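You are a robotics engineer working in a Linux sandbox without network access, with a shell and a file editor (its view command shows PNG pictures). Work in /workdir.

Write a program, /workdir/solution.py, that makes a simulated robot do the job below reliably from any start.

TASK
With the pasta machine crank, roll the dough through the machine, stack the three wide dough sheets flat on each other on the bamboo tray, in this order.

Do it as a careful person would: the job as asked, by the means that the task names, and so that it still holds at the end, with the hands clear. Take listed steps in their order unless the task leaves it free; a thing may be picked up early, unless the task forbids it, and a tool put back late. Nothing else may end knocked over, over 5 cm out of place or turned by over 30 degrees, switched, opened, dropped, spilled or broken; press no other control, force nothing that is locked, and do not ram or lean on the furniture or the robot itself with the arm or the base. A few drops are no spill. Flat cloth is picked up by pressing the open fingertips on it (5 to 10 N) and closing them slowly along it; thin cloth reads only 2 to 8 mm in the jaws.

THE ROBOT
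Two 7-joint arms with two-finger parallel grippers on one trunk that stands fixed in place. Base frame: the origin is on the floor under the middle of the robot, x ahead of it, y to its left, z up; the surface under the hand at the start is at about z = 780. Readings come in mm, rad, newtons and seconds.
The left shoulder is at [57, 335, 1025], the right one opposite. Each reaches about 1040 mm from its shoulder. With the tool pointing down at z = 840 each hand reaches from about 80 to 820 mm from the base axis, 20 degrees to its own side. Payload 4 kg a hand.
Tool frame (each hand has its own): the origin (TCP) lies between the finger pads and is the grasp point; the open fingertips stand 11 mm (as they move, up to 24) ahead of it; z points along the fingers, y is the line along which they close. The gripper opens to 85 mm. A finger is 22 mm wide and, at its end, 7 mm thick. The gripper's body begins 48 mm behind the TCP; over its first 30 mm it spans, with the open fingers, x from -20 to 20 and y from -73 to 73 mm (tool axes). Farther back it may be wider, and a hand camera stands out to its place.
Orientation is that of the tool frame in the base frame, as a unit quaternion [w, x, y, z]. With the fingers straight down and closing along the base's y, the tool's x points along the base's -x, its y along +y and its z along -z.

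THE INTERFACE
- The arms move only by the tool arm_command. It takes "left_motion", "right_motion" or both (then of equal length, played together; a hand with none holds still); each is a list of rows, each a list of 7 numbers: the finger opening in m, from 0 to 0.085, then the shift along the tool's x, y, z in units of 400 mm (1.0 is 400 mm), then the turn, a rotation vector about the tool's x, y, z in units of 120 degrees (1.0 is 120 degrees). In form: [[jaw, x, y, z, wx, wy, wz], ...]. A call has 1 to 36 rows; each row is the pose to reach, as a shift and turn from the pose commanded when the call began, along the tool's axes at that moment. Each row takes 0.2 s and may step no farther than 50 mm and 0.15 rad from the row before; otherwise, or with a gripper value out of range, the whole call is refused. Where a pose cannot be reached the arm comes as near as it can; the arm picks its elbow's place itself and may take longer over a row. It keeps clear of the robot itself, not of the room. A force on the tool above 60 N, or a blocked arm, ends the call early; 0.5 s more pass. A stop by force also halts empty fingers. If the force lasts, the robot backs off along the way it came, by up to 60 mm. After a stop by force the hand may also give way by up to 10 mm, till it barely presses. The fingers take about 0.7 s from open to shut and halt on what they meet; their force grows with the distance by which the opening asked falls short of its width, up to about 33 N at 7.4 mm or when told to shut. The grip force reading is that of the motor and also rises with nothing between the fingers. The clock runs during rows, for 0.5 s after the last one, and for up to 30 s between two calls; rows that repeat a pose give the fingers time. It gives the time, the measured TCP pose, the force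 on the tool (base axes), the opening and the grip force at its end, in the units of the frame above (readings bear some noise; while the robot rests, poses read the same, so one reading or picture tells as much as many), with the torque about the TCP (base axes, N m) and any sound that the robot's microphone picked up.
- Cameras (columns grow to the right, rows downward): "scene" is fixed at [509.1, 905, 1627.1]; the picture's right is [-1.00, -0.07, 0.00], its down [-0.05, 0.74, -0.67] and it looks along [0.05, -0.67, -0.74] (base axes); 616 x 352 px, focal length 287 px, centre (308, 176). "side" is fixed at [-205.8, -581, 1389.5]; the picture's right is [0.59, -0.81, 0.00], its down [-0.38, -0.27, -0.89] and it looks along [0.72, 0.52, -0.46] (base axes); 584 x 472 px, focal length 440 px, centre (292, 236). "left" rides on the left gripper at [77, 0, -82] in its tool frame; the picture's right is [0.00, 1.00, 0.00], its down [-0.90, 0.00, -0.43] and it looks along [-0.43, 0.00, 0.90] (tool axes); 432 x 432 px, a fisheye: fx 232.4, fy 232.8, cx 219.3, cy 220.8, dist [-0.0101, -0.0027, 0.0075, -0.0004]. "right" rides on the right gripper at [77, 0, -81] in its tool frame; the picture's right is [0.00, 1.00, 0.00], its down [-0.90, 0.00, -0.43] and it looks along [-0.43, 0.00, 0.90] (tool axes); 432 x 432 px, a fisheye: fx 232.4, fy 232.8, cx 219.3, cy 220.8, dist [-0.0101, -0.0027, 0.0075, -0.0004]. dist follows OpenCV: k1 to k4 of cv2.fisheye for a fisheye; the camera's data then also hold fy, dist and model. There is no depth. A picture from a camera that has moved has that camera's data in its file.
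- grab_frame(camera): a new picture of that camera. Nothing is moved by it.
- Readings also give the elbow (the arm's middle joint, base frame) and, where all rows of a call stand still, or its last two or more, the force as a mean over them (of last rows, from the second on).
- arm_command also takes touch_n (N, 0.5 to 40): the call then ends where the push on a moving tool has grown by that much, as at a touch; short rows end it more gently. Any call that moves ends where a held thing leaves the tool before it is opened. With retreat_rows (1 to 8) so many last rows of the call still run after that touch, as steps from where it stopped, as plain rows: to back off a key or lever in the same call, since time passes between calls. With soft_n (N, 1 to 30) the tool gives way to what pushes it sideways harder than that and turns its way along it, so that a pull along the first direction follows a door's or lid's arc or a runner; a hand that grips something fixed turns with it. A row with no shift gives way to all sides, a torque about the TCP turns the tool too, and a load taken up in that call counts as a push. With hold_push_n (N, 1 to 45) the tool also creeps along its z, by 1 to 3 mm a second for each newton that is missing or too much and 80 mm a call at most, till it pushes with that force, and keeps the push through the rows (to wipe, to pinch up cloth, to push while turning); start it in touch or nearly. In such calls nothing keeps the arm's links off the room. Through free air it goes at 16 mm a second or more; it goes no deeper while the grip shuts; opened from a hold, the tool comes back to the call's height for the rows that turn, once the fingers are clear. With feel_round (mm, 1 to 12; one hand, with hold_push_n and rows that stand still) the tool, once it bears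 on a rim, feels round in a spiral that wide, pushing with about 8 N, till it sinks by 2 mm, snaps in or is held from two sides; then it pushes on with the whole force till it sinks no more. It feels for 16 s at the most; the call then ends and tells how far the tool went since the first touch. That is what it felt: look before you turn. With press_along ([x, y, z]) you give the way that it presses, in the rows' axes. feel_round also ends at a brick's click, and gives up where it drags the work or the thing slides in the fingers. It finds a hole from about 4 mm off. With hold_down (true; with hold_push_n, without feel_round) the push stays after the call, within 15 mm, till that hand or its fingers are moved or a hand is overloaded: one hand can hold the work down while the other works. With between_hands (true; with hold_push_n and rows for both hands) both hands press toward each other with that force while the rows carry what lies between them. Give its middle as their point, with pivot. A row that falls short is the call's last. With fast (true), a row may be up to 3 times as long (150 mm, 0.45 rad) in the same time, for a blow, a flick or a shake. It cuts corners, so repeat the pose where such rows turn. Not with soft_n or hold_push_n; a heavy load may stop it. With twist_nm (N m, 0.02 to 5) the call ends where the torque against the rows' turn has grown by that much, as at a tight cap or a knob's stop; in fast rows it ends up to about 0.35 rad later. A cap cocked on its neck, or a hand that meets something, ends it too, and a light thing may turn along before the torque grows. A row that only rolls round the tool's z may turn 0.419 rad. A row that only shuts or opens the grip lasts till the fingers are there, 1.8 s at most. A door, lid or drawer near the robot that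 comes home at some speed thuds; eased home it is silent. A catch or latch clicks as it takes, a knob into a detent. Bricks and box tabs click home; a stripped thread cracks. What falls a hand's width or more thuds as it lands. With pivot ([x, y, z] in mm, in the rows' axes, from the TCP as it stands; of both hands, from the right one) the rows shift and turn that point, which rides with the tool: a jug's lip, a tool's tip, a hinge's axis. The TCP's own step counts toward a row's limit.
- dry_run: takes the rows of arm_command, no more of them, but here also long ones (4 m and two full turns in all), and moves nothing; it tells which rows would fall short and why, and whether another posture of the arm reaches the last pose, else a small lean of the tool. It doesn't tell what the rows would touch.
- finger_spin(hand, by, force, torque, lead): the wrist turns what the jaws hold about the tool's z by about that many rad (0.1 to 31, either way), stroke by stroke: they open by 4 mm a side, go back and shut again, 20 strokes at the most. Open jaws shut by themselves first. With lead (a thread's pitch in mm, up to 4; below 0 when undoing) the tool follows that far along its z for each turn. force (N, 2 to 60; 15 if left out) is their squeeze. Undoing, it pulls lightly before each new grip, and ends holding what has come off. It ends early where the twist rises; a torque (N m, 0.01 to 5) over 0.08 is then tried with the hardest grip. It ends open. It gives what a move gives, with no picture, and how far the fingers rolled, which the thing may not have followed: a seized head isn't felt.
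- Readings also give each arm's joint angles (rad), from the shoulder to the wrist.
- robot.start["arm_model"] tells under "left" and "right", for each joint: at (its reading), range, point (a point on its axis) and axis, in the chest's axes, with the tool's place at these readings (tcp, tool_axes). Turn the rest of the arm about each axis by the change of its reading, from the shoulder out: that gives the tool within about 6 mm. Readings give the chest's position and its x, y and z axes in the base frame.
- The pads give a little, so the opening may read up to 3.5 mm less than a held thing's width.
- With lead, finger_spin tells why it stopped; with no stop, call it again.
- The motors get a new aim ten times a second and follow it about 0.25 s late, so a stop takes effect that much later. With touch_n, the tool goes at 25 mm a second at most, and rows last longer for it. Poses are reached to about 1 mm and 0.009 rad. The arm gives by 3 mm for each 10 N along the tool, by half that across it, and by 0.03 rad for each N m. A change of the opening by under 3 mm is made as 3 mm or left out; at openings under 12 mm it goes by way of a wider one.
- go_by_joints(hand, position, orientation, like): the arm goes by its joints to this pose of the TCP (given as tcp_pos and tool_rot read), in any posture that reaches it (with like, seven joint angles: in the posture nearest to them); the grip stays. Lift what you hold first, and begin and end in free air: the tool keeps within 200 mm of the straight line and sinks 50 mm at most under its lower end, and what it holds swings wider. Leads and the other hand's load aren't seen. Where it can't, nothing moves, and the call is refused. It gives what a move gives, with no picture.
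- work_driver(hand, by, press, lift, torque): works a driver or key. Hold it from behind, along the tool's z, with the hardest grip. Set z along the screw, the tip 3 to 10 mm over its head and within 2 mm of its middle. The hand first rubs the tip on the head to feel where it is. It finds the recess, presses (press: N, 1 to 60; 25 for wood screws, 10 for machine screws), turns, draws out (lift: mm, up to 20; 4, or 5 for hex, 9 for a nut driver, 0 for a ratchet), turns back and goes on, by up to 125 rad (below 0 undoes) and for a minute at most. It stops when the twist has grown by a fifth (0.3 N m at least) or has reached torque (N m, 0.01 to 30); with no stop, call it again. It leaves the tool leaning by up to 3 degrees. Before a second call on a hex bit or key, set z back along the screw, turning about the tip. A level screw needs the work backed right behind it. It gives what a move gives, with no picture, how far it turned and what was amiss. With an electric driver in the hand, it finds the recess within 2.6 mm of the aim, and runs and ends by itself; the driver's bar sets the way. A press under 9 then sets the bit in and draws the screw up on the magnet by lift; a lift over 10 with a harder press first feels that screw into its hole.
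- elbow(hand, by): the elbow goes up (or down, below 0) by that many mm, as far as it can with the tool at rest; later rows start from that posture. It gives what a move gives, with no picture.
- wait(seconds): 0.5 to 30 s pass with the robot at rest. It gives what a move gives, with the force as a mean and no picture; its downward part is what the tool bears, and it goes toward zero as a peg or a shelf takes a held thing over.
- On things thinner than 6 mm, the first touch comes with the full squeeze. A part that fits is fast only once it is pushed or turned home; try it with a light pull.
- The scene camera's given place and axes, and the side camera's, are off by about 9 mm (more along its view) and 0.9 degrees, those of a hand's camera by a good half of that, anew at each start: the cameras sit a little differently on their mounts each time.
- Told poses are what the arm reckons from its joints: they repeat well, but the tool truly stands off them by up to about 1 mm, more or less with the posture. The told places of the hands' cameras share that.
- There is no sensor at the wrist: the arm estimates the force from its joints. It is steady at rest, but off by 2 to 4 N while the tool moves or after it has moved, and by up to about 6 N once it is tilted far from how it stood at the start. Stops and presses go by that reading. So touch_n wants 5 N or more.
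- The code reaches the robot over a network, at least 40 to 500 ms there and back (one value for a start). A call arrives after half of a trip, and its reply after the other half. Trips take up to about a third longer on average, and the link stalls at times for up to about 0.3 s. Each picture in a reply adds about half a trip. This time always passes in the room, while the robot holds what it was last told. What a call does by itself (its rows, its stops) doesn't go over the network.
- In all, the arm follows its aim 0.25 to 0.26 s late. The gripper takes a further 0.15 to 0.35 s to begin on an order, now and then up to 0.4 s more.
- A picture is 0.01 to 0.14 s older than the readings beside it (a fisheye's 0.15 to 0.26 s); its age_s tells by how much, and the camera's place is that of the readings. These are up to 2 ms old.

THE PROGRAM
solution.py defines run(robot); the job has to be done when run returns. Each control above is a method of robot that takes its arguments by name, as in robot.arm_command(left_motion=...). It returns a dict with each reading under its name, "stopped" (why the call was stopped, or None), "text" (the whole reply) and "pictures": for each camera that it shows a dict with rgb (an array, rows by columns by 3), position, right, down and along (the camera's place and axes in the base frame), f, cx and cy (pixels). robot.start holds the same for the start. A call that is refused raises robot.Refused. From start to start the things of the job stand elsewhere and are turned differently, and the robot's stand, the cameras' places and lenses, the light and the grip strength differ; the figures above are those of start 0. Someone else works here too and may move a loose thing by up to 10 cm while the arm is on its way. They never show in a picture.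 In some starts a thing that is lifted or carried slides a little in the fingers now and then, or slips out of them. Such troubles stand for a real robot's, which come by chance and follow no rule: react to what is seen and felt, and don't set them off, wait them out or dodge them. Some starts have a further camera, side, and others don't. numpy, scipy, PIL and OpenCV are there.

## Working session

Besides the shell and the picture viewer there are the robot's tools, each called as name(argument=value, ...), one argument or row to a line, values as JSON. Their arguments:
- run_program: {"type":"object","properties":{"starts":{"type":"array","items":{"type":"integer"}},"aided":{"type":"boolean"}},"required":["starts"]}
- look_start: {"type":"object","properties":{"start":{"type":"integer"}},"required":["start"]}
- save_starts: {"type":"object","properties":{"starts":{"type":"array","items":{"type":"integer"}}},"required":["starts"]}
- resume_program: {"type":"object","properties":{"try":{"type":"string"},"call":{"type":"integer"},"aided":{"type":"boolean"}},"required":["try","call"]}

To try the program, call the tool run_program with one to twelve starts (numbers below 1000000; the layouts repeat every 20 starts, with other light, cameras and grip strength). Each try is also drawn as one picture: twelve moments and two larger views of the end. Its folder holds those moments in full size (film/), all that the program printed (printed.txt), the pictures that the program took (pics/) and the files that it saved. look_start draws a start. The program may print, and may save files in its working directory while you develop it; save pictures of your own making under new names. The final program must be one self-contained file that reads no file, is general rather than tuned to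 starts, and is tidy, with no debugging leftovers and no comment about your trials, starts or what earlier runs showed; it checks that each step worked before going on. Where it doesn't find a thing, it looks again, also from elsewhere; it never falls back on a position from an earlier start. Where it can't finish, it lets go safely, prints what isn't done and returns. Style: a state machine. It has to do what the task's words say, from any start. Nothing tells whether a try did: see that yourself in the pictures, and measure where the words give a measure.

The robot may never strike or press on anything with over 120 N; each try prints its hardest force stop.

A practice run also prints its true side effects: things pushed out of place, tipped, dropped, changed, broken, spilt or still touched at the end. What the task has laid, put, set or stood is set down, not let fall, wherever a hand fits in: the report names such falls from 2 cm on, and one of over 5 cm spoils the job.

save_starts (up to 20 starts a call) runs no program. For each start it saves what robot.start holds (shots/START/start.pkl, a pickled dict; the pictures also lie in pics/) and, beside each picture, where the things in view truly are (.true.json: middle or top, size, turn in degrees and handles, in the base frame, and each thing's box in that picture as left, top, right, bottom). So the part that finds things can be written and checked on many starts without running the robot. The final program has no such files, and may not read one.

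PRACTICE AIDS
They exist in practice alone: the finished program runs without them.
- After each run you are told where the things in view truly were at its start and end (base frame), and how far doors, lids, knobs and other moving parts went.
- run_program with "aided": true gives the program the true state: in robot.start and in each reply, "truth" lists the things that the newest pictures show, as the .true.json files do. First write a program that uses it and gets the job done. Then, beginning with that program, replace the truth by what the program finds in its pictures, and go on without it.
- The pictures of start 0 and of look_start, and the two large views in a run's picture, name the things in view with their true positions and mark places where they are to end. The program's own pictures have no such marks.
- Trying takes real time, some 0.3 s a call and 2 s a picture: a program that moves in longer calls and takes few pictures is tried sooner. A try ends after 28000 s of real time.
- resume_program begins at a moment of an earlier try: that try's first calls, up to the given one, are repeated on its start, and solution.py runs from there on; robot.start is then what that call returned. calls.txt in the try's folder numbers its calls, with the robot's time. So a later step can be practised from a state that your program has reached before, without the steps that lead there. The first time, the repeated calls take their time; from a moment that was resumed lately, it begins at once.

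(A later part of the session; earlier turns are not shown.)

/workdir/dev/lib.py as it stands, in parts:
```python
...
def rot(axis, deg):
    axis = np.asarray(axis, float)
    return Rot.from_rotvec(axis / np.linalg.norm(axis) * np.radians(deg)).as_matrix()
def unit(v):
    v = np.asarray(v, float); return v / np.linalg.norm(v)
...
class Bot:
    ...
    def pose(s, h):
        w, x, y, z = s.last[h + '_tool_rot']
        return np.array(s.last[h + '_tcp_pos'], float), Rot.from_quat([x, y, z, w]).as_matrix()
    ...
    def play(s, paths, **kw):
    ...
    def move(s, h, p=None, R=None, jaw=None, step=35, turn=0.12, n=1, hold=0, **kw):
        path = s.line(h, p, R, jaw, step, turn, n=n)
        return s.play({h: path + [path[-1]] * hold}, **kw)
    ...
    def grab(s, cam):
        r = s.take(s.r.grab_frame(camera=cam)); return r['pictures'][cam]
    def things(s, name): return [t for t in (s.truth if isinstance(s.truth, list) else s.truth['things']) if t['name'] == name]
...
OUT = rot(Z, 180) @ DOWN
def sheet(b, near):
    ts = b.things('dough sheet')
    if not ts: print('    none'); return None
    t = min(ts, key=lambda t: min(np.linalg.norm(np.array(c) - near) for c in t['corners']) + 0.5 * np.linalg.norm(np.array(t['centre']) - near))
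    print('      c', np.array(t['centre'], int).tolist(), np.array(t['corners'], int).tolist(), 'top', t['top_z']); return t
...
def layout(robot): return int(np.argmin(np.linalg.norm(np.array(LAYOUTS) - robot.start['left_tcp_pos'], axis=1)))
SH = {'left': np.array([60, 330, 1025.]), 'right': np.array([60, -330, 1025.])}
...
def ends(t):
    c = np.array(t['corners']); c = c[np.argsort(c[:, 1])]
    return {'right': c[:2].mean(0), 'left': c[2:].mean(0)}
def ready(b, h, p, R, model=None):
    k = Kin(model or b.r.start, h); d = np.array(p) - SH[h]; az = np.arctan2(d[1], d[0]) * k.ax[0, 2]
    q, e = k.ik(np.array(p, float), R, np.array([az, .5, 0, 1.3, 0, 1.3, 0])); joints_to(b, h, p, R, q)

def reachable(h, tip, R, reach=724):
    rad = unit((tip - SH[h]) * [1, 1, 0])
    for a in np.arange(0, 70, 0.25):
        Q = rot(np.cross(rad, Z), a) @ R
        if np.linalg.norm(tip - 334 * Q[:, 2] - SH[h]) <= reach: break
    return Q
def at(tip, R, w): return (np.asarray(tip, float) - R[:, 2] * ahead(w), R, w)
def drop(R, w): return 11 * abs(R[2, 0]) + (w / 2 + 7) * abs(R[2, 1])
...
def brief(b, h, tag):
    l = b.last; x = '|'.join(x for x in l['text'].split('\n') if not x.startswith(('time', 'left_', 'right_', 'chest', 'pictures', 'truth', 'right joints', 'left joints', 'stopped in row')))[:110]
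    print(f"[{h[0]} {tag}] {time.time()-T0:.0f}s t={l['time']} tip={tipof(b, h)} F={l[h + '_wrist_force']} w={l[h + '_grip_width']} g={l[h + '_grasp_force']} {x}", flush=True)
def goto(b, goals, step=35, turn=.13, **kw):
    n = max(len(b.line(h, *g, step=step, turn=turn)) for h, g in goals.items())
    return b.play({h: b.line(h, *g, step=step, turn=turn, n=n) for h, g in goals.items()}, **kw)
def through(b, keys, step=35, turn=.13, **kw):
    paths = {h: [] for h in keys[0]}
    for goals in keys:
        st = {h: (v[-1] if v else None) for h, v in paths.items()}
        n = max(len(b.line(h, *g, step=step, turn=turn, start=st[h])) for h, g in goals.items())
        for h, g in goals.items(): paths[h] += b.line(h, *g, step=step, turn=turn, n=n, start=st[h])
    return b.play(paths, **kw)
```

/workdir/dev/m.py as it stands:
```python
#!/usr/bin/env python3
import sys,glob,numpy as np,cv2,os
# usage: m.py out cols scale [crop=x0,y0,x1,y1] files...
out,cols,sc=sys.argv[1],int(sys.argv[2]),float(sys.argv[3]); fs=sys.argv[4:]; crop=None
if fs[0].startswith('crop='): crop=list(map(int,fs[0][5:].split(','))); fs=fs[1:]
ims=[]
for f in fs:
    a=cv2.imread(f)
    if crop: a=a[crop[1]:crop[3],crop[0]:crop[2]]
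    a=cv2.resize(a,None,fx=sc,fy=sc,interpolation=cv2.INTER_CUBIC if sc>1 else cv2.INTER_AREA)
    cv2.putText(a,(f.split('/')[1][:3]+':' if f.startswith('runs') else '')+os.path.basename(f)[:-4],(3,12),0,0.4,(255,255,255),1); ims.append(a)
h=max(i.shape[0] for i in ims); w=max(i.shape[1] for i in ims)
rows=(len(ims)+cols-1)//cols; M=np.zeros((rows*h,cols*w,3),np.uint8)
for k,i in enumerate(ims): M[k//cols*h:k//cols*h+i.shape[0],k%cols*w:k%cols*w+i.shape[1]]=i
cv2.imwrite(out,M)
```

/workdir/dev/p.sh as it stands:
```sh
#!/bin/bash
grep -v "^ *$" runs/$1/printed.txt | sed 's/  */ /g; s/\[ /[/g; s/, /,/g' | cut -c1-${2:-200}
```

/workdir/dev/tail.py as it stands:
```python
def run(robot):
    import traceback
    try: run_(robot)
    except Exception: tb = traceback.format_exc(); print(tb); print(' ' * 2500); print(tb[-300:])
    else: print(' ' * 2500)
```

run_program(
  starts=[1,4,6,11],
  aided=true,
)

```text
start 1: the program ran to its end; ended at 147 s after 74 calls; force stops 0; side effects: none; picture: runs/013_start1/film.png
truly, at the start (base frame, mm): pasta machine crank middle [503.0, -495.0, 871.0], turned to -0.0 degrees (shut 0.0, open 360.0); flattened dough piece middle [532.0, -547.0, 901.0]; dough sheet middle [804.0, -276.0, 782.0]; dough sheet middle [740.0, -286.0, 782.0]; dough sheet middle [676.0, -285.0, 782.0]; bamboo tray middle [636.0, 440.0, 796.0], turned -83.0 degrees; dough lump middle [616.0, 74.0, 827.0]; floury dough bowl middle [608.0, 58.0, 827.0], turned -90.0 degrees; purple spatula middle [522.0, -296.0, 784.0], turned -151.0 degrees; dough ball middle [797.0, 105.0, 797.0]; plain roller middle [566.0, -548.0, 880.0], turned to -0.0 degrees (shut 0.0, open 360.0); dough ball middle [811.0, 57.0, 797.0]
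truly, at the end (base frame, mm): pasta machine crank middle [503.0, -495.0, 871.0], turned to -0.0 degrees (shut 0.0, open 360.0); flattened dough piece middle [532.0, -547.0, 901.0]; dough sheet middle [807.0, -276.0, 782.0]; dough sheet middle [740.0, -275.0, 783.0]; dough sheet middle [673.0, -286.0, 782.0]; bamboo tray middle [636.0, 440.0, 796.0], turned -83.0 degrees; dough ball middle [864.0, -93.0, 795.0]; dough ball middle [910.0, -85.0, 795.0]; dough ball middle [862.0, -39.0, 795.0]; dough ball middle [909.0, -37.0, 796.0]; purple spatula middle [522.0, -296.0, 784.0], turned -151.0 degrees; dough lump middle [616.0, 74.0, 827.0]; floury dough bowl middle [608.0, 58.0, 827.0], turned -90.0 degrees; dough ball middle [867.0, 9.0, 797.0]; thickness dial middle [668.0, -536.0, 880.0], turned to 45.0 degrees (shut 0.0, open 270.0); margarine tub middle [865.0, -563.0, 826.0], turned -65.0 degrees
truly, parts that move: pasta machine crank turns from 0 (shut) to 360 (open) degrees: -0 at the start, -0 to -0 on the way, -0 at the end; plain roller turns from 0 (shut) to 360 (open) degrees: -0 at the start, -0 to -0 on the way, -0 at the end; thickness dial turns from 0 (shut) to 270 (open) degrees: 45 at the start, 45 to 45 on the way, 45 at the end; right wide noodle roller turns from 0 (shut) to 360 (open) degrees: 0 at the start, 0 to 0 on the way, 0 at the end; right fine noodle roller turns from 0 (shut) to 360 (open) degrees: 0 at the start, 0 to 0 on the way, 0 at the end
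                                                                                                                                                                                                                                                                                                                                                                                                                                                                                                                                                                                                                                                                                                                                                                                                                                                                                                                                                                                                                                                                                                                                                                                                                                                                                                                                                                                                                                                                                                                                                                                                                                                                                                                                                                                                                                                                                                                                                                                                                                                                                                                                                                                                                                                                                      
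^^^^^^^^^^^^^^^^^^^^^^^^^^^^^^^^^^^^^^^^^^^^^^^
           ~~~~~~~~~~~~^^
Refused: row 1 steps farther than a row can; nothing moved

start 4: the program ran to its end; ended at 179 s after 85 calls; force stops 0; side effects: dough sheet is still touched; picture: runs/013_start4/film.png
truly, at the start (base frame, mm): pasta machine crank middle [503.0, -495.0, 871.0], turned to -0.0 degrees (shut 0.0, open 360.0); flattened dough piece middle [532.0, -547.0, 901.0]; dough sheet middle [804.0, -276.0, 782.0]; dough sheet middle [740.0, -286.0, 782.0]; dough sheet middle [676.0, -285.0, 782.0]; bamboo tray middle [722.0, 445.0, 796.0], turned -85.0 degrees; purple spatula middle [522.0, -296.0, 784.0], turned -151.0 degrees; plain roller middle [566.0, -548.0, 880.0], turned to -0.0 degrees (shut 0.0, open 360.0); dough lump middle [616.0, 74.0, 827.0]; floury dough bowl middle [608.0, 58.0, 827.0], turned -90.0 degrees; thickness dial middle [668.0, -536.0, 880.0], turned to 45.0 degrees (shut 0.0, open 270.0); left wide noodle roller middle [563.0, -600.0, 887.0], turned to 0.0 degrees (shut 0.0, open 360.0); right wide noodle roller middle [562.0, -617.0, 887.0], turned to 0.0 degrees (shut 0.0, open 360.0); left fine noodle roller middle [561.0, -635.0, 887.0], turned to 0.0 degrees (shut 0.0, open 360.0); right fine noodle roller middle [560.0, -652.0, 887.0], turned to 0.0 degrees (shut 0.0, open 360.0)
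truly, at the end (base frame, mm): pasta machine crank middle [503.0, -495.0, 871.0], turned to -0.0 degrees (shut 0.0, open 360.0); flattened dough piece middle [532.0, -547.0, 901.0]; dough sheet middle [804.0, -274.0, 782.0]; dough sheet middle [754.0, -270.0, 793.0]; dough sheet middle [677.0, -285.0, 782.0]; bamboo tray middle [722.0, 445.0, 796.0], turned -85.0 degrees; margarine tub middle [865.0, -563.0, 826.0], turned -65.0 degrees; margarine lid middle [865.0, -563.0, 866.0], turned -65.0 degrees; thickness dial middle [668.0, -536.0, 880.0], turned to 45.0 degrees (shut 0.0, open 270.0); blue plastic basin middle [814.0, -586.0, 829.0], turned -90.0 degrees; dough ball middle [864.0, -93.0, 795.0]; baking powder tub middle [750.0, -585.0, 835.0], turned 100.0 degrees; baking powder lid middle [750.0, -585.0, 884.0], turned 100.0 degrees; dough ball middle [910.0, -85.0, 795.0]; tapioca flour middle [816.0, -612.0, 829.0]; purple spatula middle [522.0, -296.0, 784.0], turned -151.0 degrees
truly, parts that move: pasta machine crank turns from 0 (shut) to 360 (open) degrees: -0 at the start, -0 to -0 on the way, -0 at the end; plain roller turns from 0 (shut) to 360 (open) degrees: -0 at the start, -0 to -0 on the way, -0 at the end; thickness dial turns from 0 (shut) to 270 (open) degrees: 45 at the start, 45 to 45 on the way, 45 at the end; left wide noodle roller turns from 0 (shut) to 360 (open) degrees: 0 at the start, 0 to 0 on the way, 0 at the end; right wide noodle roller turns from 0 (shut) to 360 (open) degrees: 0 at the start, 0 to 0 on the way, 0 at the end; left fine noodle roller turns from 0 (shut) to 360 (open) degrees: 0 at the start, 0 to 0 on the way, 0 at the end; right fine noodle roller turns from 0 (shut) to 360 (open) degrees: 0 at the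 start, 0 to 0 on the way, 0 at the end

start 6: the program ran to its end; ended at 167 s after 85 calls; force stops 0; side effects: none; picture: runs/013_start6/film.png
truly, at the start (base frame, mm): pasta machine crank middle [503.0, -495.0, 871.0], turned to -0.0 degrees (shut 0.0, open 360.0); flattened dough piece middle [532.0, -547.0, 901.0]; dough sheet middle [804.0, -276.0, 782.0]; dough sheet middle [740.0, -286.0, 782.0]; dough sheet middle [676.0, -285.0, 782.0]; bamboo tray middle [599.0, 461.0, 796.0], turned -89.0 degrees; dough lump middle [616.0, 74.0, 827.0]; floury dough bowl middle [608.0, 58.0, 827.0], turned -90.0 degrees; purple spatula middle [522.0, -296.0, 784.0], turned -151.0 degrees; rested dough strip middle [727.0, 322.0, 791.0], its own corners [[644.0, 339.0, 791.0], [644.0, 310.0, 791.0], [810.0, 305.0, 790.0], [810.0, 334.0, 791.0]], 100% lying open; plain roller middle [566.0, -548.0, 880.0], turned to -0.0 degrees (shut 0.0, open 360.0); rested dough strip middle [738.0, 360.0, 791.0], its own corners [[663.0, 372.0, 790.0], [664.0, 347.0, 790.0], [812.0, 348.0, 790.0], [812.0, 373.0, 790.0]], 100% lying open; dough ball middle [797.0, 105.0, 797.0]; rested dough strip middle [722.0, 398.0, 791.0], its own corners [[633.0, 411.0, 790.0], [634.0, 380.0, 791.0], [811.0, 385.0, 791.0], [810.0, 416.0, 791.0]], 100% lying open; thickness dial middle [668.0, -536.0, 880.0], turned to 45.0 degrees (shut 0.0, open 270.0); dough ball middle [811.0, 57.0, 797.0]
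truly, at the end (base frame, mm): pasta machine crank middle [503.0, -495.0, 871.0], turned to -0.0 degrees (shut 0.0, open 360.0); flattened dough piece middle [532.0, -547.0, 901.0]; dough sheet middle [807.0, -262.0, 782.0]; dough sheet middle [737.0, -286.0, 783.0]; dough sheet middle [675.0, -283.0, 782.0]; bamboo tray middle [599.0, 461.0, 796.0], turned -89.0 degrees; dough ball middle [864.0, -93.0, 795.0]; dough ball middle [910.0, -85.0, 795.0]; dough lump middle [616.0, 74.0, 827.0]; margarine tub middle [865.0, -563.0, 826.0], turned -65.0 degrees; margarine lid middle [865.0, -563.0, 866.0], turned -65.0 degrees; floury dough bowl middle [608.0, 58.0, 827.0], turned -90.0 degrees; thickness dial middle [668.0, -536.0, 880.0], turned to 45.0 degrees (shut 0.0, open 270.0); purple spatula middle [522.0, -296.0, 784.0], turned -150.0 degrees; dough ball middle [862.0, -39.0, 795.0]; blue plastic basin middle [814.0, -586.0, 829.0], turned -90.0 degrees
truly, parts that move: pasta machine crank turns from 0 (shut) to 360 (open) degrees: -0 at the start, -0 to -0 on the way, -0 at the end; plain roller turns from 0 (shut) to 360 (open) degrees: -0 at the start, -0 to -0 on the way, -0 at the end; thickness dial turns from 0 (shut) to 270 (open) degrees: 45 at the start, 45 to 45 on the way, 45 at the end; left wide noodle roller turns from 0 (shut) to 360 (open) degrees: 0 at the start, 0 to 0 on the way, 0 at the end; right wide noodle roller turns from 0 (shut) to 360 (open) degrees: 0 at the start, 0 to 0 on the way, 0 at the end; left fine noodle roller turns from 0 (shut) to 360 (open) degrees: 0 at the start, 0 to 0 on the way, 0 at the end; right fine noodle roller turns from 0 (shut) to 360 (open) degrees: 0 at the start, 0 to 0 on the way, 0 at the end

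start 11: the program ran to its end; ended at 90 s after 40 calls; force stops 0; side effects: dough sheet is still touched; picture: runs/013_start11/film.png
truly, at the start (base frame, mm): pasta machine crank middle [503.0, -495.0, 871.0], turned to -0.0 degrees (shut 0.0, open 360.0); flattened dough piece middle [532.0, -547.0, 901.0]; dough sheet middle [804.0, -276.0, 782.0]; dough sheet middle [740.0, -285.0, 782.0]; dough sheet middle [676.0, -285.0, 782.0]; bamboo tray middle [712.0, 429.0, 796.0], turned -86.0 degrees; dough lump middle [616.0, 74.0, 827.0]; floury dough bowl middle [608.0, 58.0, 827.0], turned -90.0 degrees; purple spatula middle [522.0, -296.0, 784.0], turned -151.0 degrees; plain roller middle [566.0, -548.0, 880.0], turned to -0.0 degrees (shut 0.0, open 360.0)
truly, at the end (base frame, mm): pasta machine crank middle [503.0, -495.0, 871.0], turned to -0.0 degrees (shut 0.0, open 360.0); flattened dough piece middle [532.0, -547.0, 901.0]; dough sheet middle [804.0, -276.0, 782.0]; dough sheet middle [740.0, -284.0, 789.0]; dough sheet middle [673.0, -275.0, 782.0]; bamboo tray middle [712.0, 429.0, 796.0], turned -86.0 degrees; dough ball middle [864.0, -93.0, 795.0]; dough ball middle [862.0, -39.0, 795.0]; dough ball middle [910.0, -85.0, 795.0]; purple spatula middle [522.0, -296.0, 784.0], turned -151.0 degrees; dough ball middle [909.0, -37.0, 796.0]; dough ball middle [867.0, 9.0, 797.0]; dough ball middle [811.0, 57.0, 797.0]; dough ball middle [911.0, 16.0, 796.0]; dough ball middle [859.0, 55.0, 795.0]; floury dough bowl middle [608.0, 58.0, 827.0], turned -90.0 degrees
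truly, parts that move: pasta machine crank turns from 0 (shut) to 360 (open) degrees: -0 at the start, -0 to -0 on the way, -0 at the end; plain roller turns from 0 (shut) to 360 (open) degrees: -0 at the start, -0 to -0 on the way, -0 at the end; thickness dial turns from 0 (shut) to 270 (open) degrees: 45 at the start, 45 to 45 on the way, 45 at the end; right wide noodle roller turns from 0 (shut) to 360 (open) degrees: 0 at the start, 0 to 0 on the way, 0 at the end; left fine noodle roller turns from 0 (shut) to 360 (open) degrees: 0 at the start, 0 to 0 on the way, 0 at the end; right fine noodle roller turns from 0 (shut) to 360 (open) degrees: 0 at the start, 0 to 0 on the way, 0 at the end
```

```bash
cd /workdir; for s in 1 4 6 11; do echo == $s; dev/p.sh 013_start$s | tail -n +3 | tr '\n' ' ' | sed 's/ \([A-H] [678]\)/\n\1/g'; echo; done
```

```text
== 1
A 676 left  pinch: 6.4/1.2 top=10  eased: 6.4/0.8 top=11  lift: 5.9/1.3 top=88  wait: 5.9/0.1 top=88  laid: 5.9/1.2 top=13  free: 19.9/0.1 top=12  stamped: 60.8/0.0 top=5
B 676 right  pinch: 4.8/1.4 top=14  eased: 4.5/1.6 top=14  lift: 4.5/0.4 top=89  wait: 4.5/0.8 top=89  laid: 4.5/1.2 top=15  free: 20.4/0.1 top=15  stamped: 60.8/0.1 top=6
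C 740 left  pinch: 7.3/1.0 top=15  eased: 6.7/1.5 top=15  lift: 6.7/0.0 top=91  wait: 6.7/0.2 top=90  laid: 6.7/0.1 top=16  free: 19.9/0.1 top=15  stamped: 59.9/0.0 top=7
D 740 right  pinch: 5.9/1.6 top=11  eased: 5.9/1.2 top=12  lift: 5.6/0.9 top=87  wait: 5.6/0.4 top=87  laid: 5.6/0.5 top=13  free: 19.6/0.0 top=12  stamped: 60.5/0.0 top=8
E 804 left  pinch: 6.7/0.1 top=5  eased: 6.7/0.0 top=5  lift: 6.4/0.1 top=5  wait: 6.4/0.0 top=5  laid: 6.7/0.1 top=5  free: 19.6/0.1 top=5  stamped: 60.5/0.0 top=4
== 4
E 676 left  pinch: 5.6/1.3 top=11  eased: 5.3/1.3 top=12  lift: 5.3/0.5 top=90  wait: 5.3/0.4 top=90  laid: 5.3/1.1 top=14  free: 20.1/0.0 top=15  stamped: 60.5/0.0 top=6
F 676 right  pinch: 4.7/2.0 top=13  eased: 4.7/1.4 top=16  lift: 4.3/1.2 top=96  wait: 4.3/0.8 top=97  laid: 4.3/1.0 top=19  free: 20.5/0.0 top=20  stamped: 59.5/0.0 top=6
G 740 left  pinch: 4.7/2.7 top=12  eased: 4.3/1.5 top=13  lift: 4.3/1.3 top=90  wait: 4.0/1.0 top=91  laid: 4.0/0.0 top=16  free: 20.1/0.0 top=17  stamped: 60.8/0.0 top=16
H 740 right  pinch: 8.1/1.4 top=15  eased: 8.1/1.1 top=15  lift: 7.8/0.1 top=94  wait: 7.8/0.0 top=16  laid: 7.8/0.2 top=16  free: 19.5/0.1 top=16  stamped: 60.1/0.2 top=16
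A 804 left  pinch: 4.0/1.5 top=10  eased: 4.0/1.2 top=11  lift: 3.7/0.6 top=87  wait: 3.7/1.2 top=88  laid: 3.7/0.8 top=13  free: 19.5/0.0 top=13  stamped: 60.1/0.0 top=5
B 804 right  pinch: 6.8/1.9 top=8  eased: 6.5/1.0 top=9  lift: 5.9/0.0 top=8  wait: 5.9/0.0 top=8  laid: 5.9/0.0 top=6  free: 20.1/0.0 top=6  stamped: 60.8/0.1 top=6 
== 6
C 676 left  pinch: 5.4/2.4 top=17  eased: 5.4/1.1 top=17  lift: 5.1/0.8 top=94  wait: 5.1/0.4 top=94  laid: 5.1/0.8 top=18  free: 20.4/0.1 top=18  stamped: 60.9/0.0 top=6
G 676 right  pinch: 6.5/0.1 top=13  eased: 5.4/0.1 top=18  lift: 6.1/0.0 top=17  wait: 6.1/0.1 top=17  laid: 6.1/0.2 top=16  free: 20.1/0.0 top=16  stamped: 59.5/0.0 top=6
A 740 left  pinch: 4.4/1.7 top=11  eased: 4.1/1.7 top=11  lift: 4.1/1.4 top=87  wait: 4.1/1.1 top=86  laid: 4.1/0.7 top=13  free: 20.1/0.0 top=15  stamped: 60.9/0.1 top=8
E 740 right  pinch: 4.4/2.3 top=12  eased: 4.1/2.0 top=14  lift: 4.1/1.6 top=91  wait: 3.7/1.1 top=92  laid: 3.7/1.6 top=16  free: 19.7/0.0 top=16  stamped: 60.9/0.0 top=10
B 804 left  pinch: 2.7/10.8 top=12  eased: 6.5/0.5 top=14  lift: 6.5/0.2 top=14  wait: 6.5/0.1 top=14  laid: 6.5/0.3 top=13  free: 20.4/0.1 top=13  stamped: 59.8/0.1 top=8
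D 804 right  pinch: 4.8/2.3 top=16  eased: 4.8/2.1 top=17  lift: 4.8/1.2 top=94  wait: 4.8/1.5 top=94  laid: 4.4/1.3 top=18  free: 19.7/0.0 top=18  stamped: 59.8/0.0 top=8 
== 11
H 676 left  pinch: 7.2/1.1 top=12  eased: 7.2/0.7 top=13  lift: 6.8/0.7 top=89  wait: 6.8/0.9 top=89  laid: 7.2/0.7 top=13  free: 20.0/0.0 top=13  stamped: 60.0/0.0 top=5
D 676 right  pinch: 5.6/0.9 top=14  eased: 5.6/1.1 top=14  lift: 5.6/1.0 top=90  wait: 5.6/0.5 top=90  laid: 5.6/0.8 top=15  free: 19.6/0.1 top=14  stamped: 60.4/0.1 top=6
F 740 left  pinch: 5.2/1.2 top=11  eased: 5.2/1.1 top=12  lift: 5.2/0.8 top=90  wait: 5.2/0.2 top=90  laid: 5.2/1.2 top=13  free: 20.0/0.0 top=43 STUCK 
```

```bash
cd /workdir
python3 dev/m.py dev/a.png 6 1.1 crop=90,90,350,330 $(ls runs/013_start1/pics/*right.png | tail -n +2| sed -n '1p;2p;4p;6p;9p;10p') $(ls runs/013_start4/pics/*right.png | tail -n +2| sed -n '1p;2p;3p;4p;5p;6p;9p;10p;11p;12p') $(ls runs/013_start11/pics/*right.png | tail -n 2)
```

```text
(no output)
```

View /workdir/dev/a.png

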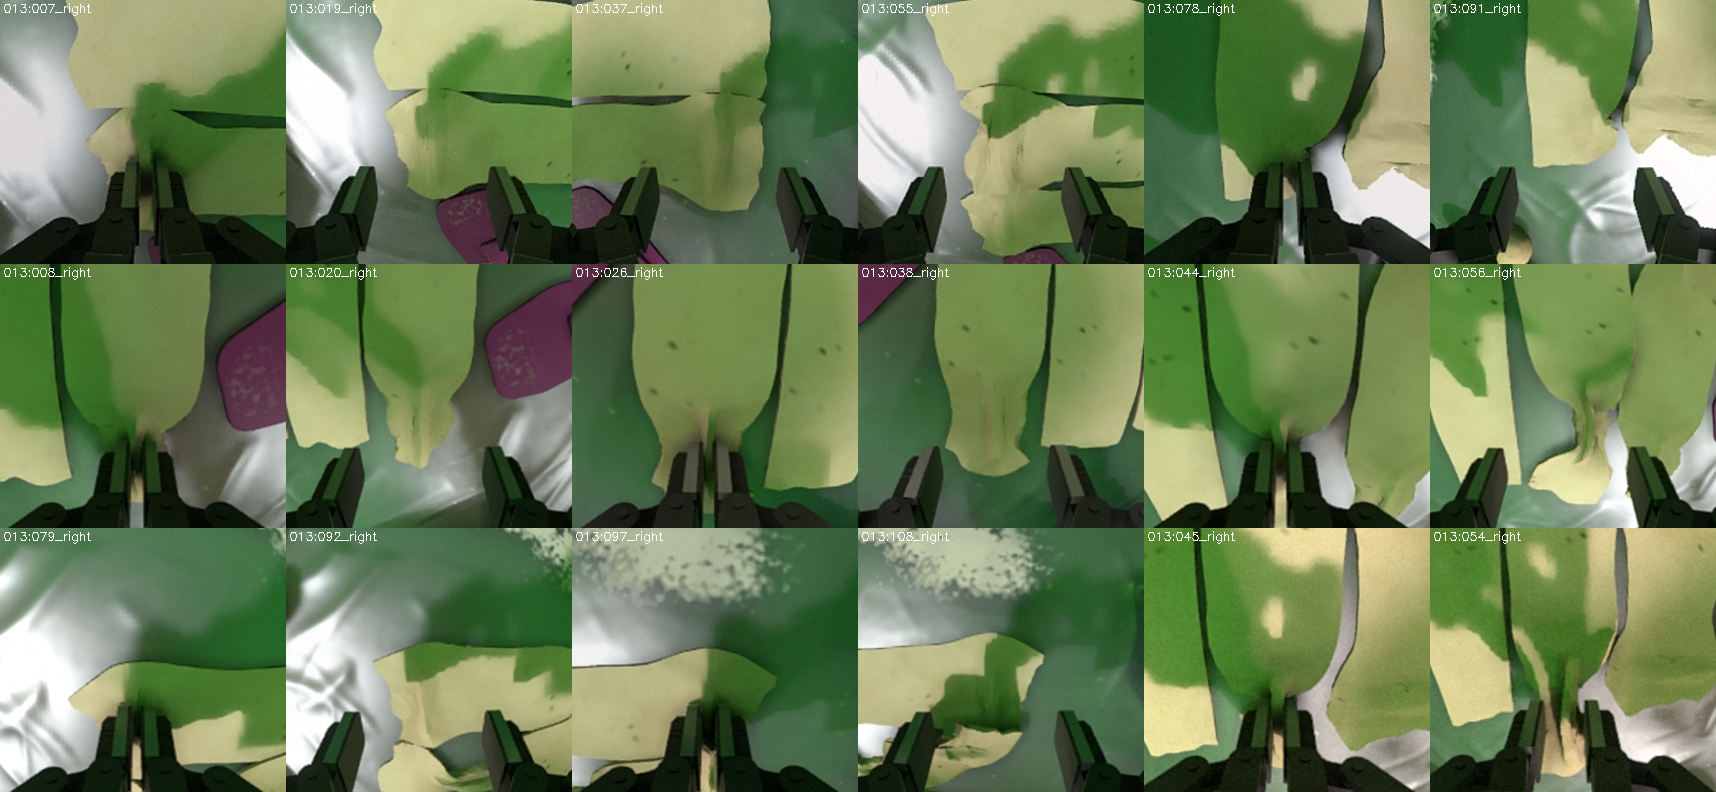

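```bash
cd /workdir; cat > dev/e11.py <<'EOF'
VAR = {2: dict(pre=0, w=52, shift=0), 16: dict(pre=1, w=52, shift=0), 18: dict(pre=0, w=52, shift=5), 5: dict(pre=1, w=52, shift=5)}
def upright(h, tip, yaw, reach=729):
    B = rot(Z, yaw) @ OUT
    for a in np.arange(0, 70, .25):
        R = rot(B[:, 1], a) @ B
        if np.linalg.norm(tip - 334 * R[:, 2] - SH[h]) <= reach: break
    return R, a
def pinch(b, h, tip, R, w0, gap, shift):
    P = lambda u, up: at(tip + shift * u + Z * (up + drop(R, 0)), R, w0 + (gap - w0) * u)
    back = unit((SH[h] - tip) * [1, 1, 0]) * 15 + Z * 45
    through(b, [{h: at(tip + back, reachable(h, tip + back, R), w0)}, {h: P(0, 7)}], step=30)
    b.move(h, P(0, -6)[0], R, touch_n=5, step=2); dz = b.pose(h)[0][2] - P(0, 0)[0][2]
    n = int((w0 - gap) / 3.3)
    b.play({h: [P(u, dz) for u in np.r_[np.linspace(0, 1, n + 1)[1:], 1, 1]]}, hold_push_n=5, press_along=list(map(float, -R[2]))); brief(b, h, f'pinch {dz:.1f}')
    b.play({h: [P(1, 6)] * 3}); brief(b, h, 'eased')
    return tip + shift
def run_(robot):
    b = Bot(robot); v = VAR[layout(robot)]; w0 = v['w']; gap = 6
    sheets = sorted(b.things('dough sheet'), key=lambda t: t['centre'][0]); tray = b.things('bamboo tray')[0]
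    HS = ('left', 'right'); S = {'left': 1, 'right': -1}
    T = rot(Z, tray['yaw'] + 90); corner = np.array(tray['centre']) + T @ [-210, -175, 0]; corner[2] = 790
    home = np.array([540, 120, 1000.])
    ready(b, 'left', [520, 150, 1030], rot(Z, -30) @ OUT); ready(b, 'right', [560, -330, 1030], OUT)
    for i, t in enumerate(sheets):
        E = ends(t); c = np.array(t['centre'])
        tl, tr = [np.array([c[0], E[h][1] - S[h] * (4 + w0 / 2), 780]) for h in HS]
        RL, al = upright('left', tl + Z * 20, -20); RR, ar = upright('right', tr + Z * 8, 0, 732); print('tilt', al, ar)
        if v['pre']:
            R, _ = upright('right', tl + Z * 8, -12, 732)
            tl = pinch(b, 'right', tl, R, w0 + 4, 10, -Y * v['shift'])
            b.move('right', jaw=22); goto(b, {'right': at(tl + [-15, 0, 45], R, 22)}, step=15); sheet(b, c)
        tr = pinch(b, 'right', tr, RR, w0, gap, Y * v['shift']); sheet(b, c)
        R = rot(X, 22) @ RR; goto(b, {'right': at(tr + Z * (3 + drop(R, gap)), R, gap)})
        off = -RL[:, 0] * [1, 1, 0] * -11 * min(1, al / 15)
        if v['pre']: pinch(b, 'left', tl + off * .7, RL, 30, gap, 0 * Y)
        else: tl = pinch(b, 'left', tl + off, RL, w0, gap, -Y * v['shift']) - off
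        sheet(b, c); b.grab('left')
        G = {'left': RL, 'right': RR}; O = {'left': off, 'right': 0 * off}; mid = (tl + tr) / 2; half = np.linalg.norm(tl - tr) / 2
        def both(c, yaw, hs, lean, w=gap):
            Q = rot(Z, yaw); out = {}
            for h in HS:
                tip = c + Q @ (S[h] * hs * Y + O[h]); R = reachable(h, tip, Q @ rot(X, -S[h] * lean[h]) @ G[h])
                out[h] = at(tip + Z * drop(R, gap), R, w)
            return out
        L = lambda f, b=22: {'left': f * b, 'right': b}
        prof = [(12, 1), (25, 6), (40, 15), (55, 22)]
        through(b, [both(mid + Z * zz, 0, half - d, L(zz / 55)) for zz, d in prof] + [both(mid + [-20, 0, 90], 0, half - 22, L(1))], step=15)
        for h in HS: brief(b, h, 'lifted')
        b.grab('left'); b.grab('side' if 'side' in robot.start['pictures'] else 'scene'); s = sheet(b, mid + Z * 80)
        if min(k[2] for k in s['corners']) < 800: print('LOST'); return
        yaw = -25; goal = corner + T @ [60, 70, 2 * i] + rot(Z, yaw) @ Y * 65
        way = [([400, mid[1] + 60, 875], 0), ([400, min(goal[1], mid[1] + 480), 875], yaw), ([goal[0], goal[1], 895], yaw)]
        through(b, [both(np.array(p, float), a, half - 22, L(1)) for p, a in way], step=40)
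        for h in HS: brief(b, h, 'carried')
        sheet(b, goal + Z * 80)
        through(b, [both(goal + Z * zz, yaw, half - d, L(1)) for zz, d in prof[::-1] + [(3, -2)]], step=12)
        for h in HS: brief(b, h, 'laid')
        sheet(b, goal)
        through(b, [both(goal + Z * 7, yaw, half + 2, L(1), 20)] * 3 + [both(goal + Z * 60, yaw, half + 22, L(1), 20)], step=12)
        for h in HS: b.grab(h)
        if sheet(b, goal)['top_z'] > 835: print('STUCK'); return
        through(b, [{'left': at([goal[0] - 30, goal[1], 900], OUT, 85), 'right': at([450, 0, 1000], OUT, 40)}]); b.grab('left')
        through(b, [{'left': at(home, OUT, 40), 'right': at([600, -250, 950], OUT, 40)}])
EOF
cat dev/lib.py dev/e11.py dev/tail.py > solution.py; sed -i 's/print(tb); print(. . \* 2500); print(tb\[-300:\])/print(tb[-700:]); print(" " * 2500); print(tb[-80:])/' dev/tail.py; cat dev/tail.py; python3 - <<'EOF'
exec(open('dev/lib.py').read()); exec(open('dev/e11.py').read())
for x in (676,740,804):
  for y in (-215,-315): R,a=upright('left',np.array([x,y,800.]),-20); print(x,y,a,R[:,2].round(2).tolist(),R[:,0].round(2).tolist())
EOF
```

```text
def run(robot):
    import traceback
    try: run_(robot)
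    except Exception: tb = traceback.format_exc(); print(tb[-700:]); print(" " * 2500); print(tb[-80:])
    else: print(' ' * 2500)
676 -215 19.0 [0.31, -0.11, -0.95] [0.89, -0.32, 0.33]
676 -315 34.5 [0.53, -0.19, -0.82] [0.77, -0.28, 0.57]
740 -215 28.0 [0.44, -0.16, -0.88] [0.83, -0.3, 0.47]
740 -315 44.5 [0.66, -0.24, -0.71] [0.67, -0.24, 0.7]
804 -215 38.0 [0.58, -0.21, -0.79] [0.74, -0.27, 0.62]
804 -315 58.0 [0.8, -0.29, -0.53] [0.5, -0.18, 0.85]
```

```bash
cd /workdir; cat dev/lib.py dev/e11.py dev/tail.py > solution.py
```

```text
(no output)
```

run_program(
  starts=[2,16,18,5],
  aided=true,
)

```text
start 2: the program ran to its end; ended at 89 s after 36 calls; force stops 0; side effects: dough sheet is still touched; picture: runs/014_start2/film.png
truly, at the start (base frame, mm): pasta machine crank middle [503.0, -495.0, 871.0], turned to -0.0 degrees (shut 0.0, open 360.0); flattened dough piece middle [532.0, -547.0, 901.0]; dough sheet middle [804.0, -276.0, 782.0]; dough sheet middle [740.0, -286.0, 782.0]; dough sheet middle [676.0, -285.0, 782.0]; bamboo tray middle [645.0, 463.0, 796.0], turned -94.0 degrees; purple spatula middle [522.0, -296.0, 784.0], turned -151.0 degrees; dough lump middle [616.0, 74.0, 827.0]; floury dough bowl middle [608.0, 58.0, 827.0], turned -90.0 degrees; plain roller middle [566.0, -548.0, 880.0], turned to -0.0 degrees (shut 0.0, open 360.0); thickness dial middle [668.0, -536.0, 880.0], turned to 45.0 degrees (shut 0.0, open 270.0); left wide noodle roller middle [563.0, -600.0, 887.0], turned to 0.0 degrees (shut 0.0, open 360.0); right wide noodle roller middle [562.0, -617.0, 887.0], turned to 0.0 degrees (shut 0.0, open 360.0); left fine noodle roller middle [561.0, -635.0, 887.0], turned to 0.0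 degrees (shut 0.0, open 360.0); right fine noodle roller middle [560.0, -652.0, 887.0], turned to 0.0 degrees (shut 0.0, open 360.0); dough ball middle [797.0, 105.0, 797.0]
truly, at the end (base frame, mm): pasta machine crank middle [503.0, -495.0, 871.0], turned to -0.0 degrees (shut 0.0, open 360.0); flattened dough piece middle [532.0, -547.0, 901.0]; dough sheet middle [806.0, -275.0, 781.0]; dough sheet middle [730.0, -292.0, 816.0]; dough sheet middle [512.0, 421.0, 793.0]; bamboo tray middle [645.0, 463.0, 796.0], turned -94.0 degrees; purple spatula middle [522.0, -296.0, 784.0], turned -151.0 degrees; dough ball middle [864.0, -93.0, 795.0]; dough ball middle [862.0, -39.0, 795.0]; dough ball middle [910.0, -85.0, 795.0]; baking powder lid middle [750.0, -585.0, 884.0], turned 100.0 degrees; baking powder tub middle [750.0, -585.0, 835.0], turned 100.0 degrees; plain roller middle [566.0, -548.0, 880.0], turned to -0.0 degrees (shut 0.0, open 360.0); margarine lid middle [865.0, -563.0, 866.0], turned -65.0 degrees; margarine tub middle [865.0, -563.0, 826.0], turned -65.0 degrees; blue plastic basin middle [814.0, -586.0, 829.0], turned -90.0 degrees
truly, parts that move: pasta machine crank turns from 0 (shut) to 360 (open) degrees: -0 at the start, -0 to -0 on the way, -0 at the end; plain roller turns from 0 (shut) to 360 (open) degrees: -0 at the start, -0 to -0 on the way, -0 at the end; thickness dial turns from 0 (shut) to 270 (open) degrees: 45 at the start, 45 to 45 on the way, 45 at the end; left wide noodle roller turns from 0 (shut) to 360 (open) degrees: 0 at the start, 0 to 0 on the way, 0 at the end; right wide noodle roller turns from 0 (shut) to 360 (open) degrees: 0 at the start, 0 to 0 on the way, 0 at the end; left fine noodle roller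 turns from 0 (shut) to 360 (open) degrees: 0 at the start, 0 to 0 on the way, 0 at the end; right fine noodle roller turns from 0 (shut) to 360 (open) degrees: 0 at the start, 0 to 0 on the way, 0 at the end

start 16: the program ran to its end; ended at 169 s after 70 calls; force stops 0; side effects: dough sheet is still touched; picture: runs/014_start16/film.png
truly, at the start (base frame, mm): pasta machine crank middle [503.0, -495.0, 871.0], turned to -0.0 degrees (shut 0.0, open 360.0); flattened dough piece middle [532.0, -547.0, 901.0]; dough sheet middle [804.0, -276.0, 782.0]; dough sheet middle [740.0, -286.0, 782.0]; dough sheet middle [676.0, -285.0, 782.0]; bamboo tray middle [662.0, 468.0, 796.0], turned -88.0 degrees; purple spatula middle [522.0, -296.0, 784.0], turned -151.0 degrees; dough lump middle [616.0, 74.0, 827.0]; floury dough bowl middle [608.0, 58.0, 827.0], turned -90.0 degrees; plain roller middle [566.0, -548.0, 880.0], turned to -0.0 degrees (shut 0.0, open 360.0); thickness dial middle [668.0, -536.0, 880.0], turned to 45.0 degrees (shut 0.0, open 270.0); left wide noodle roller middle [563.0, -600.0, 887.0], turned to 0.0 degrees (shut 0.0, open 360.0); right wide noodle roller middle [562.0, -617.0, 887.0], turned to 0.0 degrees (shut 0.0, open 360.0); left fine noodle roller middle [561.0, -635.0, 887.0], turned to 0.0 degrees (shut 0.0, open 360.0); right fine noodle roller middle [560.0, -652.0, 887.0], turned to 0.0 degrees (shut 0.0, open 360.0)
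truly, at the end (base frame, mm): pasta machine crank middle [503.0, -495.0, 871.0], turned to -0.0 degrees (shut 0.0, open 360.0); flattened dough piece middle [532.0, -547.0, 901.0]; dough sheet middle [803.0, -277.0, 783.0]; dough sheet middle [541.0, 407.0, 799.0]; dough sheet middle [544.0, 415.0, 793.0]; bamboo tray middle [662.0, 468.0, 796.0], turned -88.0 degrees; dough ball middle [864.0, -93.0, 795.0]; dough ball middle [862.0, -39.0, 795.0]; dough ball middle [910.0, -85.0, 795.0]; dough ball middle [867.0, 9.0, 797.0]; dough ball middle [811.0, 57.0, 797.0]; dough ball middle [909.0, -37.0, 796.0]; floury dough bowl middle [608.0, 58.0, 827.0], turned -90.0 degrees; dough lump middle [616.0, 74.0, 827.0]; dough ball middle [859.0, 54.0, 795.0]; margarine lid middle [865.0, -563.0, 866.0], turned -65.0 degrees
truly, parts that move: pasta machine crank turns from 0 (shut) to 360 (open) degrees: -0 at the start, -0 to -0 on the way, -0 at the end; plain roller turns from 0 (shut) to 360 (open) degrees: -0 at the start, -0 to -0 on the way, -0 at the end; thickness dial turns from 0 (shut) to 270 (open) degrees: 45 at the start, 45 to 45 on the way, 45 at the end; left wide noodle roller turns from 0 (shut) to 360 (open) degrees: 0 at the start, 0 to 0 on the way, 0 at the end; right wide noodle roller turns from 0 (shut) to 360 (open) degrees: 0 at the start, 0 to 0 on the way, 0 at the end; left fine noodle roller turns from 0 (shut) to 360 (open) degrees: 0 at the start, 0 to 0 on the way, 0 at the end; right fine noodle roller turns from 0 (shut) to 360 (open) degrees: 0 at the start, 0 to 0 on the way, 0 at the end
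                                                                                                                                                                                                                                                                                                                                                                                                                                                                                                                                                                                                                                                                                                                                                                                                                                                                                                                                                                                                                                                                                                                                                                                                                                                                                                                                                                                                                                                                                                                                                                                                                                                                                                                                                                                                                                                                                                                                                                                                                                                                                                                                                                                                                                                                                                                                                                                                                                                                                                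                  
used(got["refused"])
Refused: row 1 steps farther than a row can; nothing moved

start 18: the program ran to its end; ended at 45 s after 15 calls; force stops 0; side effects: steel bowl was pushed out of place; dough sheet is still touched; picture: runs/014_start18/film.png
truly, at the start (base frame, mm): pasta machine crank middle [503.0, -595.0, 871.0], turned to -0.0 degrees (shut 0.0, open 360.0); flattened dough piece middle [532.0, -647.0, 901.0]; dough sheet middle [804.0, -376.0, 782.0]; dough sheet middle [740.0, -385.0, 782.0]; dough sheet middle [676.0, -385.0, 782.0]; bamboo tray middle [680.0, 353.0, 796.0], turned -87.0 degrees; dough lump middle [616.0, -26.0, 827.0]; floury dough bowl middle [608.0, -42.0, 827.0], turned -90.0 degrees; purple spatula middle [522.0, -396.0, 784.0], turned -151.0 degrees; plain roller middle [566.0, -648.0, 880.0], turned to -0.0 degrees (shut 0.0, open 360.0); left wide noodle roller middle [563.0, -699.0, 887.0], turned to 0.0 degrees (shut 0.0, open 360.0); thickness dial middle [668.0, -636.0, 880.0], turned to 45.0 degrees (shut 0.0, open 270.0); right wide noodle roller middle [562.0, -716.0, 887.0], turned to 0.0 degrees (shut 0.0, open 360.0); dough ball middle [797.0, 5.0, 797.0]; left fine noodle roller middle [561.0, -735.0, 887.0], turned to 0.0 degrees (shut 0.0, open 360.0); right fine noodle roller middle [560.0, -752.0, 887.0], turned to 0.0 degrees (shut 0.0, open 360.0)
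truly, at the end (base frame, mm): pasta machine crank middle [503.0, -595.0, 871.0], turned to -0.0 degrees (shut 0.0, open 360.0); flattened dough piece middle [532.0, -647.0, 901.0]; dough sheet middle [804.0, -376.0, 782.0]; dough sheet middle [740.0, -385.0, 782.0]; dough sheet middle [660.0, -385.0, 824.0]; bamboo tray middle [680.0, 353.0, 796.0], turned -87.0 degrees; purple spatula middle [522.0, -396.0, 784.0], turned -151.0 degrees; dough lump middle [635.0, -127.0, 828.0]; floury dough bowl middle [629.0, -114.0, 827.0], turned -88.0 degrees; dough ball middle [864.0, -193.0, 795.0]; baking powder lid middle [750.0, -685.0, 884.0], turned 100.0 degrees; baking powder tub middle [750.0, -685.0, 835.0], turned 100.0 degrees; left wide noodle roller middle [563.0, -699.0, 887.0], turned to 0.0 degrees (shut 0.0, open 360.0); dough ball middle [862.0, -139.0, 795.0]; right wide noodle roller middle [562.0, -716.0, 887.0], turned to 0.0 degrees (shut 0.0, open 360.0); dough ball middle [910.0, -185.0, 795.0]
truly, parts that move: pasta machine crank turns from 0 (shut) to 360 (open) degrees: -0 at the start, -0 to -0 on the way, -0 at the end; plain roller turns from 0 (shut) to 360 (open) degrees: -0 at the start, -0 to -0 on the way, -0 at the end; left wide noodle roller turns from 0 (shut) to 360 (open) degrees: 0 at the start, 0 to 0 on the way, 0 at the end; thickness dial turns from 0 (shut) to 270 (open) degrees: 45 at the start, 45 to 45 on the way, 45 at the end; right wide noodle roller turns from 0 (shut) to 360 (open) degrees: 0 at the start, 0 to 0 on the way, 0 at the end; left fine noodle roller turns from 0 (shut) to 360 (open) degrees: 0 at the start, 0 to 0 on the way, 0 at the end; right fine noodle roller turns from 0 (shut) to 360 (open) degrees: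 0 at the start, 0 to 0 on the way, 0 at the end

start 5: the program ran to its end; ended at 57 s after 21 calls; force stops 0; side effects: steel bowl was pushed out of place; picture: runs/014_start5/film.png
truly, at the start (base frame, mm): pasta machine crank middle [503.0, -595.0, 871.0], turned to -0.0 degrees (shut 0.0, open 360.0); flattened dough piece middle [532.0, -647.0, 901.0]; dough sheet middle [804.0, -376.0, 782.0]; dough sheet middle [740.0, -386.0, 782.0]; dough sheet middle [676.0, -385.0, 782.0]; bamboo tray middle [678.0, 338.0, 796.0], turned -87.0 degrees; plain roller middle [566.0, -648.0, 880.0], turned to -0.0 degrees (shut 0.0, open 360.0); purple spatula middle [522.0, -396.0, 784.0], turned -151.0 degrees; left wide noodle roller middle [563.0, -700.0, 887.0], turned to 0.0 degrees (shut 0.0, open 360.0); thickness dial middle [668.0, -636.0, 880.0], turned to 45.0 degrees (shut 0.0, open 270.0); right wide noodle roller middle [562.0, -717.0, 887.0], turned to 0.0 degrees (shut 0.0, open 360.0); left fine noodle roller middle [561.0, -735.0, 887.0], turned to 0.0 degrees (shut 0.0, open 360.0); dough lump middle [616.0, -26.0, 827.0]; floury dough bowl middle [608.0, -42.0, 827.0], turned -90.0 degrees; right fine noodle roller middle [560.0, -752.0, 887.0], turned to 0.0 degrees (shut 0.0, open 360.0); baking powder lid middle [750.0, -685.0, 884.0], turned 100.0 degrees
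truly, at the end (base frame, mm): pasta machine crank middle [503.0, -595.0, 871.0], turned to -0.0 degrees (shut 0.0, open 360.0); flattened dough piece middle [532.0, -647.0, 901.0]; dough sheet middle [804.0, -376.0, 782.0]; dough sheet middle [740.0, -386.0, 782.0]; dough sheet middle [675.0, -386.0, 783.0]; bamboo tray middle [678.0, 338.0, 796.0], turned -87.0 degrees; dough lump middle [638.0, -199.0, 828.0]; purple spatula middle [522.0, -396.0, 784.0], turned -151.0 degrees; floury dough bowl middle [633.0, -184.0, 827.0], turned -86.0 degrees; thickness dial middle [668.0, -636.0, 880.0], turned to 45.0 degrees (shut 0.0, open 270.0); plain roller middle [566.0, -648.0, 880.0], turned to -0.0 degrees (shut 0.0, open 360.0); dough ball middle [864.0, -193.0, 795.0]; baking powder lid middle [750.0, -685.0, 884.0], turned 100.0 degrees; baking powder tub middle [750.0, -685.0, 835.0], turned 100.0 degrees; left wide noodle roller middle [563.0, -700.0, 887.0], turned to 0.0 degrees (shut 0.0, open 360.0); dough ball middle [862.0, -139.0, 795.0]
truly, parts that move: pasta machine crank turns from 0 (shut) to 360 (open) degrees: -0 at the start, -0 to -0 on the way, -0 at the end; plain roller turns from 0 (shut) to 360 (open) degrees: -0 at the start, -0 to -0 on the way, -0 at the end; left wide noodle roller turns from 0 (shut) to 360 (open) degrees: 0 at the start, 0 to 0 on the way, 0 at the end; thickness dial turns from 0 (shut) to 270 (open) degrees: 45 at the start, 45 to 45 on the way, 45 at the end; right wide noodle roller turns from 0 (shut) to 360 (open) degrees: 0 at the start, 0 to 0 on the way, 0 at the end; left fine noodle roller turns from 0 (shut) to 360 (open) degrees: 0 at the start, 0 to 0 on the way, 0 at the end; right fine noodle roller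 turns from 0 (shut) to 360 (open) degrees: 0 at the start, 0 to 0 on the way, 0 at the end
```

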